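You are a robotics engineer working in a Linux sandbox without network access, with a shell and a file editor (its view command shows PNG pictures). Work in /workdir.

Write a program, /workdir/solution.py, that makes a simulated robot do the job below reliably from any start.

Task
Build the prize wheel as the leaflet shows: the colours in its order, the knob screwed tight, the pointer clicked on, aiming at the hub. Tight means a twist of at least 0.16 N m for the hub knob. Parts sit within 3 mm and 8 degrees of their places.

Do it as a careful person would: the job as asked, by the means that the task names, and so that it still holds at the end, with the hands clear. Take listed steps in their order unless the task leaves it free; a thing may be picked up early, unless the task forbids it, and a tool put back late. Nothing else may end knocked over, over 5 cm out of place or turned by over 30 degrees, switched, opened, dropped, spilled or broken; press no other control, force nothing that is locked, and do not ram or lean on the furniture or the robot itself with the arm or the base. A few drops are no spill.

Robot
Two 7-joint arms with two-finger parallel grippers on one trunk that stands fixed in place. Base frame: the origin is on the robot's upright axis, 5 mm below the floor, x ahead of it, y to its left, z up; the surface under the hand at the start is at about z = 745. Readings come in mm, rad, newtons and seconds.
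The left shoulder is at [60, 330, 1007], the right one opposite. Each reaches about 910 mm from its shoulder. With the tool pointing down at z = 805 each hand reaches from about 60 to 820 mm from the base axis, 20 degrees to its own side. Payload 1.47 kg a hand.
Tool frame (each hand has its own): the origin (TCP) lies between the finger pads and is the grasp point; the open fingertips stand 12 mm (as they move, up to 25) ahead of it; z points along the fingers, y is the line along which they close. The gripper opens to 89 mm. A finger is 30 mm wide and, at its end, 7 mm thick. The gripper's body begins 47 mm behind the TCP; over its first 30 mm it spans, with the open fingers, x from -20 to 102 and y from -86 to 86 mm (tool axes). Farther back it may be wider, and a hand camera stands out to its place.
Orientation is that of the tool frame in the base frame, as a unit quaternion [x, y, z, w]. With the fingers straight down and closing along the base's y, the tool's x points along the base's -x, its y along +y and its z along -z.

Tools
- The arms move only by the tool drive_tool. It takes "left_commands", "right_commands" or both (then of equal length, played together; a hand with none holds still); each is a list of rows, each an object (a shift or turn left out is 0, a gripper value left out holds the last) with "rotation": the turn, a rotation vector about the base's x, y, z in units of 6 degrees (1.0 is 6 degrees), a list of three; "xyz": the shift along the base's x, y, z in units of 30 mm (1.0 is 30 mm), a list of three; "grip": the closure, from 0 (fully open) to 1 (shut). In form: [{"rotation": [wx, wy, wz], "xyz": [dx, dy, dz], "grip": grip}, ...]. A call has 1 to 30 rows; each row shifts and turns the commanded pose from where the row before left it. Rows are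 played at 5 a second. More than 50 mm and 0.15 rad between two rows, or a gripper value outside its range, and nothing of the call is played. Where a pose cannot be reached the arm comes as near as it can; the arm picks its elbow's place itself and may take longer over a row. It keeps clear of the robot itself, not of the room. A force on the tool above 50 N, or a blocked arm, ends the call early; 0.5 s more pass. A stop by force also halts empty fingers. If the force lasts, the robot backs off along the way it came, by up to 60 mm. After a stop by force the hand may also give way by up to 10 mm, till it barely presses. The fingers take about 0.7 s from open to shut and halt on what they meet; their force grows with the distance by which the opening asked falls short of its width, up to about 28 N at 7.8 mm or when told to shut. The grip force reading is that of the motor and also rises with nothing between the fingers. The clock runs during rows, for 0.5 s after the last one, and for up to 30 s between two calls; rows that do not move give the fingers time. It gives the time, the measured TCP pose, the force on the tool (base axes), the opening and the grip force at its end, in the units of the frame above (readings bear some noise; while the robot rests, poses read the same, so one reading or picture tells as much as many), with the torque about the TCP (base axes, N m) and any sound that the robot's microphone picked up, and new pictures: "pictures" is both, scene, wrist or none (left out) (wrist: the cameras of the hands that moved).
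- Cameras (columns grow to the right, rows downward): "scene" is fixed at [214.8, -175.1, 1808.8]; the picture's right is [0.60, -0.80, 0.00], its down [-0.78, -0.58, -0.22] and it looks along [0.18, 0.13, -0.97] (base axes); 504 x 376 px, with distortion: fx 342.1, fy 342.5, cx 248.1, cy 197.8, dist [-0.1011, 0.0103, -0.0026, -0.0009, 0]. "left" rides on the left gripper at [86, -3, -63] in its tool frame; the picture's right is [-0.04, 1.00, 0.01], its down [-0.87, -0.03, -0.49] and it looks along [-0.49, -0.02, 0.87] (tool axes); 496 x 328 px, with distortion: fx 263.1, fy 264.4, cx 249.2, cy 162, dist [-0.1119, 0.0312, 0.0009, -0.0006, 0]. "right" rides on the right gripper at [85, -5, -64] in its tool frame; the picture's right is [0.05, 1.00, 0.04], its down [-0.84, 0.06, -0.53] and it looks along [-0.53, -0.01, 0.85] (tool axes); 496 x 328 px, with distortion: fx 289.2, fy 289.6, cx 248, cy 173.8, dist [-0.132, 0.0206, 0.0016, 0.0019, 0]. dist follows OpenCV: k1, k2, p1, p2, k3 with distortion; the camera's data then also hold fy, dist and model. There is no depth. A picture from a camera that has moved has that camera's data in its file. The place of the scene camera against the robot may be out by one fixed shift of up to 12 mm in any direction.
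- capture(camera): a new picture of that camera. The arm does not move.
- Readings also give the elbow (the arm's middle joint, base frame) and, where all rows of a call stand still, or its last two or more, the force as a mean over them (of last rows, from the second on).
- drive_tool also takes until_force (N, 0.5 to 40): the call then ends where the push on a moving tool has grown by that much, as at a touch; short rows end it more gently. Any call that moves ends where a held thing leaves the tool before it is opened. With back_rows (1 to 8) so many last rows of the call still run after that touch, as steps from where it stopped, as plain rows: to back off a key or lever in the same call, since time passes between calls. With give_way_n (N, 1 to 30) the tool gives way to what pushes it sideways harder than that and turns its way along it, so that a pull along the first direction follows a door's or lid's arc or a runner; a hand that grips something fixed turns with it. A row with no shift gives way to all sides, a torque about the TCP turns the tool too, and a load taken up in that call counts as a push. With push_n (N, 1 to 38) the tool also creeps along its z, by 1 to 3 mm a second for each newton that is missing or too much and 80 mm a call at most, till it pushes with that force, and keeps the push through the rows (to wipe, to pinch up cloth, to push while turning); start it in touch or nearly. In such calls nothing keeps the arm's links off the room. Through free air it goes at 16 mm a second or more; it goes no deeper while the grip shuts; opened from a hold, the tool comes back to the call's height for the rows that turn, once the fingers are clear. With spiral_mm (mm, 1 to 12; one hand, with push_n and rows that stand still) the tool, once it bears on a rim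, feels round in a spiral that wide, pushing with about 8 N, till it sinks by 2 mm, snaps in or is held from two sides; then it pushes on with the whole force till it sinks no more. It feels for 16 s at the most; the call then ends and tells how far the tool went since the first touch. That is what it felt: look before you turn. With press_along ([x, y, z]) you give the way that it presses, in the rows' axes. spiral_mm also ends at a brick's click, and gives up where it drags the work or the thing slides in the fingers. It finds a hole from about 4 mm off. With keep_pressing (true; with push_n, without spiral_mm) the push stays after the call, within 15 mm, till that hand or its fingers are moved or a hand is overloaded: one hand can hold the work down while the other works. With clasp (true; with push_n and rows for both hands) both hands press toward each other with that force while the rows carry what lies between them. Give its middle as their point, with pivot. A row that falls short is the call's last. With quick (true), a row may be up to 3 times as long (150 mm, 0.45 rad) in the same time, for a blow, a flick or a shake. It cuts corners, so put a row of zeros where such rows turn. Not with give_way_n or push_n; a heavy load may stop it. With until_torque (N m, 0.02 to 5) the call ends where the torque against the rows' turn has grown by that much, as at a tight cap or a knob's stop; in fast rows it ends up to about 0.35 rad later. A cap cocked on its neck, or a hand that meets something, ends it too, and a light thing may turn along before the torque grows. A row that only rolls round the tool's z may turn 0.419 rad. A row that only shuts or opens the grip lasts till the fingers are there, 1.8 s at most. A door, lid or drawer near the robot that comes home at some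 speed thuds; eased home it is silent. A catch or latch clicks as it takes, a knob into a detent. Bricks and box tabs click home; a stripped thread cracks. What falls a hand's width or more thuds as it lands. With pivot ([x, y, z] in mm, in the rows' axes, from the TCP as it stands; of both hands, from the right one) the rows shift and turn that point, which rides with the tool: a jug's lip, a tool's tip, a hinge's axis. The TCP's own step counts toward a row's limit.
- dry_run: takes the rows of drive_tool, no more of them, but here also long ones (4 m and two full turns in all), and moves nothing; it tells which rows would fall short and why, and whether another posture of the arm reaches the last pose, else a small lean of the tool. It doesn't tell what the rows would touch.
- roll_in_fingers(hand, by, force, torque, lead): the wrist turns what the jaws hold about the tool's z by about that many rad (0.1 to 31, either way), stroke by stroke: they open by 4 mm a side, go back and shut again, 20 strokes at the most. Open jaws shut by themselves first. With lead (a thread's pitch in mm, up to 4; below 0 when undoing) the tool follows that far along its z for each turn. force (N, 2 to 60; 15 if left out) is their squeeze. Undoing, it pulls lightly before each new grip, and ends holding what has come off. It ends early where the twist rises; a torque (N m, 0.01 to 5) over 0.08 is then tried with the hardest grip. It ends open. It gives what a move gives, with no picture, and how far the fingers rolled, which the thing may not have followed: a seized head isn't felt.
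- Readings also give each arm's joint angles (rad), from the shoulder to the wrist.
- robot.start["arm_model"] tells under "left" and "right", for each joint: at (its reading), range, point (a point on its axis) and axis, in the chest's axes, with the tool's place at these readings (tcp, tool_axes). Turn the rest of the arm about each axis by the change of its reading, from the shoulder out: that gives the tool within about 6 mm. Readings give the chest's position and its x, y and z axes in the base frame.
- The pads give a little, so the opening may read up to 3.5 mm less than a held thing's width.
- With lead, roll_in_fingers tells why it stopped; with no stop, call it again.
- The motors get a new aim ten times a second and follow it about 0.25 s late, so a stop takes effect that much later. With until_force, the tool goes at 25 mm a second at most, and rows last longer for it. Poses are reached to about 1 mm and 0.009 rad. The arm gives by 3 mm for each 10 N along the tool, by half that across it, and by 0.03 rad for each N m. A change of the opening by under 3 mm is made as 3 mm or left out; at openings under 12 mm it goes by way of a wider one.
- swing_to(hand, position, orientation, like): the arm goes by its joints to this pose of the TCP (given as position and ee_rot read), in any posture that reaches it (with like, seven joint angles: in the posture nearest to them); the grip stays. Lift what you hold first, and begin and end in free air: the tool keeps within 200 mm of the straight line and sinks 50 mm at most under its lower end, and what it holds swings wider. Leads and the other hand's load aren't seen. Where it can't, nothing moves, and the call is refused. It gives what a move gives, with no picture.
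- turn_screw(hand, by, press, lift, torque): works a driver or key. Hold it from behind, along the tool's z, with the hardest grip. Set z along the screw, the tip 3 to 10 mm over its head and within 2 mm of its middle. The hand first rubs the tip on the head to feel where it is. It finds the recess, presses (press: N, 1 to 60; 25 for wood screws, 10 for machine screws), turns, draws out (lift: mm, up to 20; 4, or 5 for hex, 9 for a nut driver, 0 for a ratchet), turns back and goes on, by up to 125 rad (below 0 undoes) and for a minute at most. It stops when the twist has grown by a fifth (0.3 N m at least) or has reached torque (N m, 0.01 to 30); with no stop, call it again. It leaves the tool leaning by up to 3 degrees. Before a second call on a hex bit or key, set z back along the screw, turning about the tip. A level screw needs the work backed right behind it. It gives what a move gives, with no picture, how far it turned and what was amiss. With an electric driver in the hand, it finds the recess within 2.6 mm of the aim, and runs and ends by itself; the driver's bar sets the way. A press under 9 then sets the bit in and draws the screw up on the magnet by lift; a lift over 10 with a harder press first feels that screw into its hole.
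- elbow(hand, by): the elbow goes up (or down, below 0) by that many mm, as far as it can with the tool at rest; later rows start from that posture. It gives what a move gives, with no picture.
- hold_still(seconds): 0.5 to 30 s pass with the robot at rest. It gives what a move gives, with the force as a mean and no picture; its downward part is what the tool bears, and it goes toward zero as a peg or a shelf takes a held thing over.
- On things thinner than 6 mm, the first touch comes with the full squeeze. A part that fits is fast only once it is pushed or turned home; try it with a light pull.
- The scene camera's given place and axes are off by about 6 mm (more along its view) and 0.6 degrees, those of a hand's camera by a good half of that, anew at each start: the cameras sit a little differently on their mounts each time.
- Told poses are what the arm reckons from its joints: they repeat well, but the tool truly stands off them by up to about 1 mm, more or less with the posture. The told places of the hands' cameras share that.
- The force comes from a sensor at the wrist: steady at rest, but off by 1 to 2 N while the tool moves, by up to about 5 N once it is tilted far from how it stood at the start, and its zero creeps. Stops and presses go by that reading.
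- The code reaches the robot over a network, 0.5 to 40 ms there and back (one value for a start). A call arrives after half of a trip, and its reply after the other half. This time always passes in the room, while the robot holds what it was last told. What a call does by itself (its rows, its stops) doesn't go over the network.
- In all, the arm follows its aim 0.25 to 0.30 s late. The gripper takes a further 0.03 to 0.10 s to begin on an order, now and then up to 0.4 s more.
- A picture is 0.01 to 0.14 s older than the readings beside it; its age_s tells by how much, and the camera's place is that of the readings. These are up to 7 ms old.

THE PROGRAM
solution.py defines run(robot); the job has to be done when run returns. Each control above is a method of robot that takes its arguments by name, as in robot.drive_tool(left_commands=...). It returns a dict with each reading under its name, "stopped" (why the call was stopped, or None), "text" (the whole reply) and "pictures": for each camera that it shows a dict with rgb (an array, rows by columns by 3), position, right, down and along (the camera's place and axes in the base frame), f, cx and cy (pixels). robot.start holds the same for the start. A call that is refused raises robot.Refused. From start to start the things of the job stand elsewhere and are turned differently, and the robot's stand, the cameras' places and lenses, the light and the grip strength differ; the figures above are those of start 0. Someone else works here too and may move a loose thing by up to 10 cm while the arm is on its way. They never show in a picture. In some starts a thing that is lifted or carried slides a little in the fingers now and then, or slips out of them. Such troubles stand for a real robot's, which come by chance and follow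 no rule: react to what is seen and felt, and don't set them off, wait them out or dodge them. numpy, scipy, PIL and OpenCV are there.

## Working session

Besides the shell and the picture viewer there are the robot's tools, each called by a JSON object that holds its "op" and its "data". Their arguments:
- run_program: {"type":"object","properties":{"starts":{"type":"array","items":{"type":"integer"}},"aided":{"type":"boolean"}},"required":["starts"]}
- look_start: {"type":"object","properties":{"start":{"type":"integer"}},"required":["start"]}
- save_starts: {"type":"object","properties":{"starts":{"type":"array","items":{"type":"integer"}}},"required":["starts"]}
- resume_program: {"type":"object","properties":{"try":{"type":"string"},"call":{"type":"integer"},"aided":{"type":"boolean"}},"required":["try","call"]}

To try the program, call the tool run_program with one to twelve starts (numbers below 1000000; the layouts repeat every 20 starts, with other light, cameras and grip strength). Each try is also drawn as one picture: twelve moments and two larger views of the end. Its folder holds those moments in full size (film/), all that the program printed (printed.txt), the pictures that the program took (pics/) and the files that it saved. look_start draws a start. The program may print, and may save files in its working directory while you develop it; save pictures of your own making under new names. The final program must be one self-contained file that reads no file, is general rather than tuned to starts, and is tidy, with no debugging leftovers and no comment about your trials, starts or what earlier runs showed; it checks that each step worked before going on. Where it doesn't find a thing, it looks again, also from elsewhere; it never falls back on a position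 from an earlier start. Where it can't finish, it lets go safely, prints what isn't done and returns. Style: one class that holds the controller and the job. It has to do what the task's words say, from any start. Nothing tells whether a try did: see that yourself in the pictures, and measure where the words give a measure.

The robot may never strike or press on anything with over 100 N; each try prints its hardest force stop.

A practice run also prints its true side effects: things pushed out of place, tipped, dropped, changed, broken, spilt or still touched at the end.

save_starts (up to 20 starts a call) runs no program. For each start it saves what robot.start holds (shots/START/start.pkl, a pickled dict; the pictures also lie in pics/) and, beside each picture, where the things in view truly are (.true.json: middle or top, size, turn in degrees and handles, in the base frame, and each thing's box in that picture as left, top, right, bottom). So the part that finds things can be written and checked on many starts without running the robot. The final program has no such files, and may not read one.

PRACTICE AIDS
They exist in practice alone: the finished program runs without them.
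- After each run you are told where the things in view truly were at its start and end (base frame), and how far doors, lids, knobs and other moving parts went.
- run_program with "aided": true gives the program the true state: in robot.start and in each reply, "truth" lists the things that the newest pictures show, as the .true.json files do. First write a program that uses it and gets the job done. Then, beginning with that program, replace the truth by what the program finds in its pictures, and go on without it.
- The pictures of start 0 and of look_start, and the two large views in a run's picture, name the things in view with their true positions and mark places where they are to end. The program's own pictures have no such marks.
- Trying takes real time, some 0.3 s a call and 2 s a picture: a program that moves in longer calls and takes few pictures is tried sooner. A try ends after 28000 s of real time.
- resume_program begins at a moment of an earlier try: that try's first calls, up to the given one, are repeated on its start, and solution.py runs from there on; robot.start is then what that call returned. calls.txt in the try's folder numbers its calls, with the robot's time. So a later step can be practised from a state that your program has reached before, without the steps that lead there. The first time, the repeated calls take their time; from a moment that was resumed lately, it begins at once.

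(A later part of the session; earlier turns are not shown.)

{"op": "run_program", "data": {"starts": [61,67,64,65,68,69,72], "aided": true}}

```text
start 61: the program ran to its end; ended at 699 s after 342 calls; force stops 0; side effects: none; picture: runs/025_start61/film.png
truly, at the start (base frame, mm): wheel stand middle [487.0, -13.0, 790.0], turned 20.0 degrees; bearing ring middle [553.0, 372.0, 748.0], turned 15.0 degrees; wheel disc middle [382.0, 268.0, 768.0], turned -59.0 degrees; yellow prize wedge middle [401.0, -316.0, 766.0], turned -70.0 degrees; red prize wedge middle [614.0, -163.0, 766.0], turned 126.0 degrees; purple prize wedge middle [423.0, -192.0, 766.0], turned 85.0 degrees; orange prize wedge middle [705.0, -333.0, 760.0], turned 132.0 degrees; green prize wedge middle [562.0, -377.0, 763.0], turned -109.0 degrees; blue prize wedge middle [500.0, -182.0, 766.0], turned -158.0 degrees; hub knob middle [543.0, 291.0, 763.0], turned -2.0 degrees; wheel pointer middle [654.0, 154.0, 754.0], turned -86.0 degrees; wheel parts board middle [517.0, -17.0, 747.0], turned -88.0 degrees
truly, at the end (base frame, mm): wheel stand middle [487.0, -13.0, 790.0], turned 20.0 degrees; wheel disc middle [496.0, -39.0, 799.0], turned -100.0 degrees; yellow prize wedge middle [401.0, -316.0, 766.0], turned -70.0 degrees; red prize wedge middle [614.0, -163.0, 766.0], turned 126.0 degrees; purple prize wedge middle [423.0, -192.0, 766.0], turned 85.0 degrees; orange prize wedge middle [705.0, -333.0, 760.0], turned 132.0 degrees; green prize wedge middle [562.0, -377.0, 763.0], turned -109.0 degrees; blue prize wedge middle [500.0, -182.0, 766.0], turned -158.0 degrees; hub knob middle [496.0, -39.0, 828.0], turned -65.0 degrees; wheel pointer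 middle [461.0, 59.0, 808.0], turned 21.0 degrees
dropped ring
dropped disc
dropped knob
dropped pointer
the left hand was held up (stopped in row 1 (left hand): the force on the tool changed by as much as was asked; the commanded pose now lies on the row's line, as far along as the tool got)
the wheel is built: yellow, red, purple, orange, green, blue

start 67: the program ran to its end; ended at 752 s after 360 calls; force stops 0; side effects: none; picture: runs/025_start67/film.png
truly, at the start (base frame, mm): wheel stand middle [604.0, 20.0, 794.0], turned -112.0 degrees; bearing ring middle [779.0, 392.0, 755.0], turned 156.0 degrees; wheel disc middle [555.0, 228.0, 774.0], turned 177.0 degrees; purple prize wedge middle [549.0, -122.0, 772.0], turned -109.0 degrees; yellow prize wedge middle [368.0, -303.0, 766.0], turned -91.0 degrees; blue prize wedge middle [406.0, -56.0, 767.0], turned -150.0 degrees; orange prize wedge middle [684.0, -260.0, 772.0], turned -60.0 degrees; green prize wedge middle [519.0, -341.0, 762.0], turned 74.0 degrees; red prize wedge middle [673.0, -156.0, 772.0], turned 137.0 degrees; hub knob middle [731.0, 267.0, 770.0], turned -66.0 degrees; wheel pointer middle [730.0, 176.0, 768.0], turned -120.0 degrees; wheel parts board middle [599.0, 30.0, 754.0], turned -101.0 degrees
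truly, at the end (base frame, mm): wheel stand middle [604.0, 20.0, 794.0], turned -112.0 degrees; wheel disc middle [580.0, 29.0, 802.0], turned -172.0 degrees; purple prize wedge middle [549.0, -122.0, 772.0], turned -109.0 degrees; yellow prize wedge middle [367.0, -304.0, 766.0], turned -91.0 degrees; blue prize wedge middle [405.0, -56.0, 767.0], turned -151.0 degrees; orange prize wedge middle [684.0, -260.0, 772.0], turned -60.0 degrees; green prize wedge middle [519.0, -341.0, 762.0], turned 74.0 degrees; hub knob middle [580.0, 29.0, 829.0], turned 81.0 degrees; wheel pointer middle [677.0, 54.0, 765.0], turned 91.0 degrees
dropped ring
dropped disc
dropped knob
dropped pointer
the left hand was held up (stopped in row 6 (left hand): the force on the tool changed by as much as was asked; the commanded pose now lies on the row's line, as far along as the tool got)
the left hand was held up (stopped in row 6 (left hand): the force on the tool changed by as much as was asked; the commanded pose now lies on the row's line, as far along as the tool got)
the left hand was held up (stopped in row 6 (left hand): the force on the tool changed by as much as was asked; the commanded pose now lies on the row's line, as far along as the tool got)
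the left hand was held up (stopped in row 6 (left hand): the force on the tool changed by as much as was asked; the commanded pose now lies on the row's line, as far along as the tool got)
the left hand was held up (stopped in row 6 (left hand): the force on the tool changed by as much as was asked; the commanded pose now lies on the row's line, as far along as the tool got)
the pointer could not be fitted; not fitted: red, orange, yellow, green, blue, purple, pointer

start 64: the program ran to its end; ended at 723 s after 368 calls; force stops 0; side effects: none; picture: runs/025_start64/film.png
truly, at the start (base frame, mm): wheel stand middle [549.0, 132.0, 790.0], turned -102.0 degrees; bearing ring middle [583.0, 296.0, 761.0], turned -128.0 degrees; wheel disc middle [385.0, 405.0, 770.0], turned -68.0 degrees; blue prize wedge middle [650.0, -173.0, 768.0], turned -61.0 degrees; purple prize wedge middle [749.0, -137.0, 758.0], turned 100.0 degrees; yellow prize wedge middle [417.0, -245.0, 768.0], turned -15.0 degrees; orange prize wedge middle [615.0, -74.0, 768.0], turned -167.0 degrees; green prize wedge middle [532.0, -192.0, 768.0], turned 142.0 degrees; red prize wedge middle [448.0, -68.0, 768.0], turned 4.0 degrees; hub knob middle [607.0, 368.0, 766.0], turned 102.0 degrees; wheel pointer middle [641.0, 220.0, 764.0], turned 144.0 degrees; wheel parts board middle [508.0, 113.0, 750.0], turned -82.0 degrees
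truly, at the end (base frame, mm): wheel stand middle [550.0, 132.0, 790.0], turned -102.0 degrees; wheel disc middle [525.0, 137.0, 799.0], turned -41.0 degrees; blue prize wedge middle [651.0, -173.0, 768.0], turned -61.0 degrees; purple prize wedge middle [749.0, -137.0, 758.0], turned 100.0 degrees; yellow prize wedge middle [417.0, -245.0, 768.0], turned -15.0 degrees; orange prize wedge middle [616.0, -74.0, 768.0], turned -167.0 degrees; green prize wedge middle [532.0, -192.0, 768.0], turned 142.0 degrees; red prize wedge middle [448.0, -68.0, 768.0], turned 4.0 degrees; hub knob middle [525.0, 137.0, 825.0], turned 110.0 degrees; wheel pointer middle [619.0, 116.0, 807.0], turned -101.0 degrees; wheel parts board middle [509.0, 113.0, 750.0], turned -82.0 degrees
dropped ring
dropped disc
the fingers shut to 0.0 mm, which is not the disc
dropped knob
dropped pointer
the left hand did not arrive (out of reach)
the left hand did not arrive (out of reach)
the wheel is built: blue, purple, yellow, orange, green, red

start 65: the program ran to its end; ended at 1775 s after 900 calls; force stops 0; side effects: none; picture: runs/025_start65/film.png
truly, at the start (base frame, mm): wheel stand middle [462.0, 47.0, 791.0], turned -100.0 degrees; bearing ring middle [705.0, 223.0, 750.0], turned -133.0 degrees; wheel disc middle [400.0, 274.0, 770.0], turned -94.0 degrees; purple prize wedge middle [301.0, -97.0, 767.0], turned -132.0 degrees; red prize wedge middle [517.0, -122.0, 767.0], turned 178.0 degrees; blue prize wedge middle [303.0, -271.0, 767.0], turned -57.0 degrees; orange prize wedge middle [555.0, -323.0, 766.0], turned 169.0 degrees; green prize wedge middle [422.0, -302.0, 767.0], turned 38.0 degrees; yellow prize wedge middle [421.0, -172.0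, 767.0], turned -38.0 degrees; hub knob middle [565.0, 337.0, 765.0], turned 67.0 degrees; wheel pointer middle [632.0, 238.0, 750.0], turned 100.0 degrees; wheel parts board middle [445.0, 37.0, 749.0], turned -97.0 degrees
truly, at the end (base frame, mm): wheel stand middle [462.0, 47.0, 791.0], turned -100.0 degrees; wheel disc middle [400.0, 274.0, 770.0], turned -94.0 degrees; purple prize wedge middle [301.0, -97.0, 767.0], turned -132.0 degrees; red prize wedge middle [517.0, -122.0, 767.0], turned 178.0 degrees; blue prize wedge middle [303.0, -271.0, 767.0], turned -57.0 degrees; orange prize wedge middle [555.0, -323.0, 766.0], turned 169.0 degrees; green prize wedge middle [422.0, -302.0, 767.0], turned 38.0 degrees; yellow prize wedge middle [421.0, -172.0, 767.0], turned -38.0 degrees
the ring was not found
the ring was not found
the ring was not found
the ring was not found
the ring was not found
the ring was not found
the ring could not be fitted; not fitted: red, orange, yellow, green, blue, purple, disc, ring, knob, pointer

start 68: the program ran to its end; ended at 766 s after 372 calls; force stops 1, the hardest at 50 N; side effects: none; picture: runs/025_start68/film.png
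truly, at the start (base frame, mm): wheel stand middle [432.0, -139.0, 797.0], turned 62.0 degrees; bearing ring middle [827.0, 70.0, 755.0], turned 10.0 degrees; wheel disc middle [523.0, 139.0, 775.0], turned -112.0 degrees; purple prize wedge middle [473.0, -439.0, 772.0], turned -96.0 degrees; red prize wedge middle [593.0, -360.0, 772.0], turned 109.0 degrees; yellow prize wedge middle [350.0, -463.0, 772.0], turned 2.0 degrees; orange prize wedge middle [637.0, -484.0, 770.0], turned 34.0 degrees; green prize wedge middle [510.0, -311.0, 772.0], turned -93.0 degrees; blue prize wedge middle [389.0, -319.0, 772.0], turned -86.0 degrees; hub knob middle [727.0, 132.0, 770.0], turned -165.0 degrees; wheel pointer middle [709.0, 22.0, 768.0], turned 78.0 degrees; wheel parts board middle [545.0, -148.0, 753.0], turned -102.0 degrees
truly, at the end (base frame, mm): wheel stand middle [432.0, -138.0, 797.0], turned 62.0 degrees; wheel disc middle [457.0, -151.0, 806.0], turned -118.0 degrees; purple prize wedge middle [473.0, -439.0, 772.0], turned -96.0 degrees; red prize wedge middle [593.0, -360.0, 772.0], turned 109.0 degrees; yellow prize wedge middle [350.0, -463.0, 772.0], turned 2.0 degrees; orange prize wedge middle [638.0, -484.0, 770.0], turned 33.0 degrees; green prize wedge middle [510.0, -311.0, 772.0], turned -93.0 degrees; blue prize wedge middle [389.0, -319.0, 772.0], turned -86.0 degrees; hub knob middle [457.0, -151.0, 836.0], turned -103.0 degrees; wheel pointer middle [363.0, -102.0, 816.0], turned 63.0 degrees; wheel parts board middle [545.0, -148.0, 753.0], turned -102.0 degrees
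dropped ring
dropped disc
dropped knob
dropped pointer
the wheel is built: purple, red, yellow, orange, green, blue

start 69: the program ran to its end; ended at 737 s after 365 calls; force stops 0; side effects: none; picture: runs/025_start69/film.png
truly, at the start (base frame, mm): wheel stand middle [557.0, 79.0, 787.0], turned -72.0 degrees; bearing ring middle [613.0, 457.0, 749.0], turned 136.0 degrees; wheel disc middle [398.0, 295.0, 764.0], turned 27.0 degrees; red prize wedge middle [770.0, -177.0, 755.0], turned 28.0 degrees; yellow prize wedge middle [539.0, -220.0, 762.0], turned -46.0 degrees; purple prize wedge middle [666.0, -217.0, 762.0], turned -59.0 degrees; orange prize wedge middle [564.0, -52.0, 762.0], turned 163.0 degrees; green prize wedge middle [456.0, -282.0, 762.0], turned -156.0 degrees; blue prize wedge middle [384.0, -123.0, 758.0], turned -63.0 degrees; hub knob middle [602.0, 343.0, 759.0], turned -175.0 degrees; wheel pointer middle [600.0, 238.0, 757.0], turned -138.0 degrees; wheel parts board middle [519.0, 80.0, 742.0], turned -79.0 degrees
truly, at the end (base frame, mm): wheel stand middle [558.0, 80.0, 787.0], turned -72.0 degrees; wheel disc middle [530.0, 71.0, 796.0], turned 50.0 degrees; red prize wedge middle [771.0, -176.0, 755.0], turned 28.0 degrees; yellow prize wedge middle [539.0, -220.0, 762.0], turned -46.0 degrees; purple prize wedge middle [666.0, -217.0, 762.0], turned -59.0 degrees; orange prize wedge middle [564.0, -52.0, 762.0], turned 163.0 degrees; green prize wedge middle [456.0, -282.0, 762.0], turned -156.0 degrees; hub knob middle [530.0, 71.0, 825.0], turned -60.0 degrees; wheel pointer middle [632.0, 104.0, 806.0], turned -72.0 degrees; green staff t-shirt middle [659.0, 702.0, 778.0], its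 own corners (two of the hem, then the upper outer ends) [[744.0, 609.0, 739.0], [539.0, 694.0, 739.0], [548.0, 678.0, 757.0], [711.0, 714.0, 739.0]], the middle of its top edge [577.0, 742.0, 749.0], 14% lying open
dropped ring
dropped disc
dropped knob
the fingers met something beside the knob
dropped pointer
the wheel is not where it was
the wheel is built: red, yellow, purple, orange, green, blue

start 72: the program ran to its end; ended at 686 s after 443 calls; force stops 0; side effects: none; picture: runs/025_start72/film.png
truly, at the start (base frame, mm): wheel stand middle [483.0, 58.0, 781.0], turned -3.0 degrees; bearing ring middle [659.0, 445.0, 740.0], turned -27.0 degrees; wheel disc middle [430.0, 310.0, 760.0], turned 60.0 degrees; red prize wedge middle [344.0, -70.0, 757.0], turned -103.0 degrees; yellow prize wedge middle [373.0, -281.0, 757.0], turned -86.0 degrees; purple prize wedge middle [570.0, -264.0, 757.0], turned -100.0 degrees; orange prize wedge middle [486.0, -105.0, 757.0], turned 175.0 degrees; green prize wedge middle [474.0, -238.0, 757.0], turned -85.0 degrees; blue prize wedge middle [574.0, -102.0, 757.0], turned -118.0 degrees; hub knob middle [646.0, 335.0, 749.0], turned 58.0 degrees; wheel pointer middle [569.0, 243.0, 752.0], turned -107.0 degrees; wheel parts board middle [484.0, 62.0, 738.0], turned -91.0 degrees
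truly, at the end (base frame, mm): wheel stand middle [483.0, 58.0, 781.0], turned -3.0 degrees; bearing ring middle [481.0, 31.0, 768.0], turned -36.0 degrees; wheel disc middle [449.0, 92.0, 807.0], turned 59.0 degrees; red prize wedge middle [344.0, -70.0, 757.0], turned -103.0 degrees; yellow prize wedge middle [373.0, -281.0, 757.0], turned -86.0 degrees; purple prize wedge middle [570.0, -264.0, 757.0], turned -100.0 degrees; orange prize wedge middle [486.0, -105.0, 757.0], turned 175.0 degrees; green prize wedge middle [474.0, -238.0, 757.0], turned -85.0 degrees; blue prize wedge middle [574.0, -102.0, 757.0], turned -118.0 degrees; hub knob middle [646.0, 335.0, 749.0], turned 58.0 degrees; wheel pointer middle [569.0, 243.0, 752.0], turned -107.0 degrees
dropped ring
dropped disc
the disc was not found
the disc was not found
the disc was not found
the disc was not found
the disc was not found
the disc could not be fitted; not fitted: red, orange, yellow, green, blue, purple, disc, knob, pointer
```

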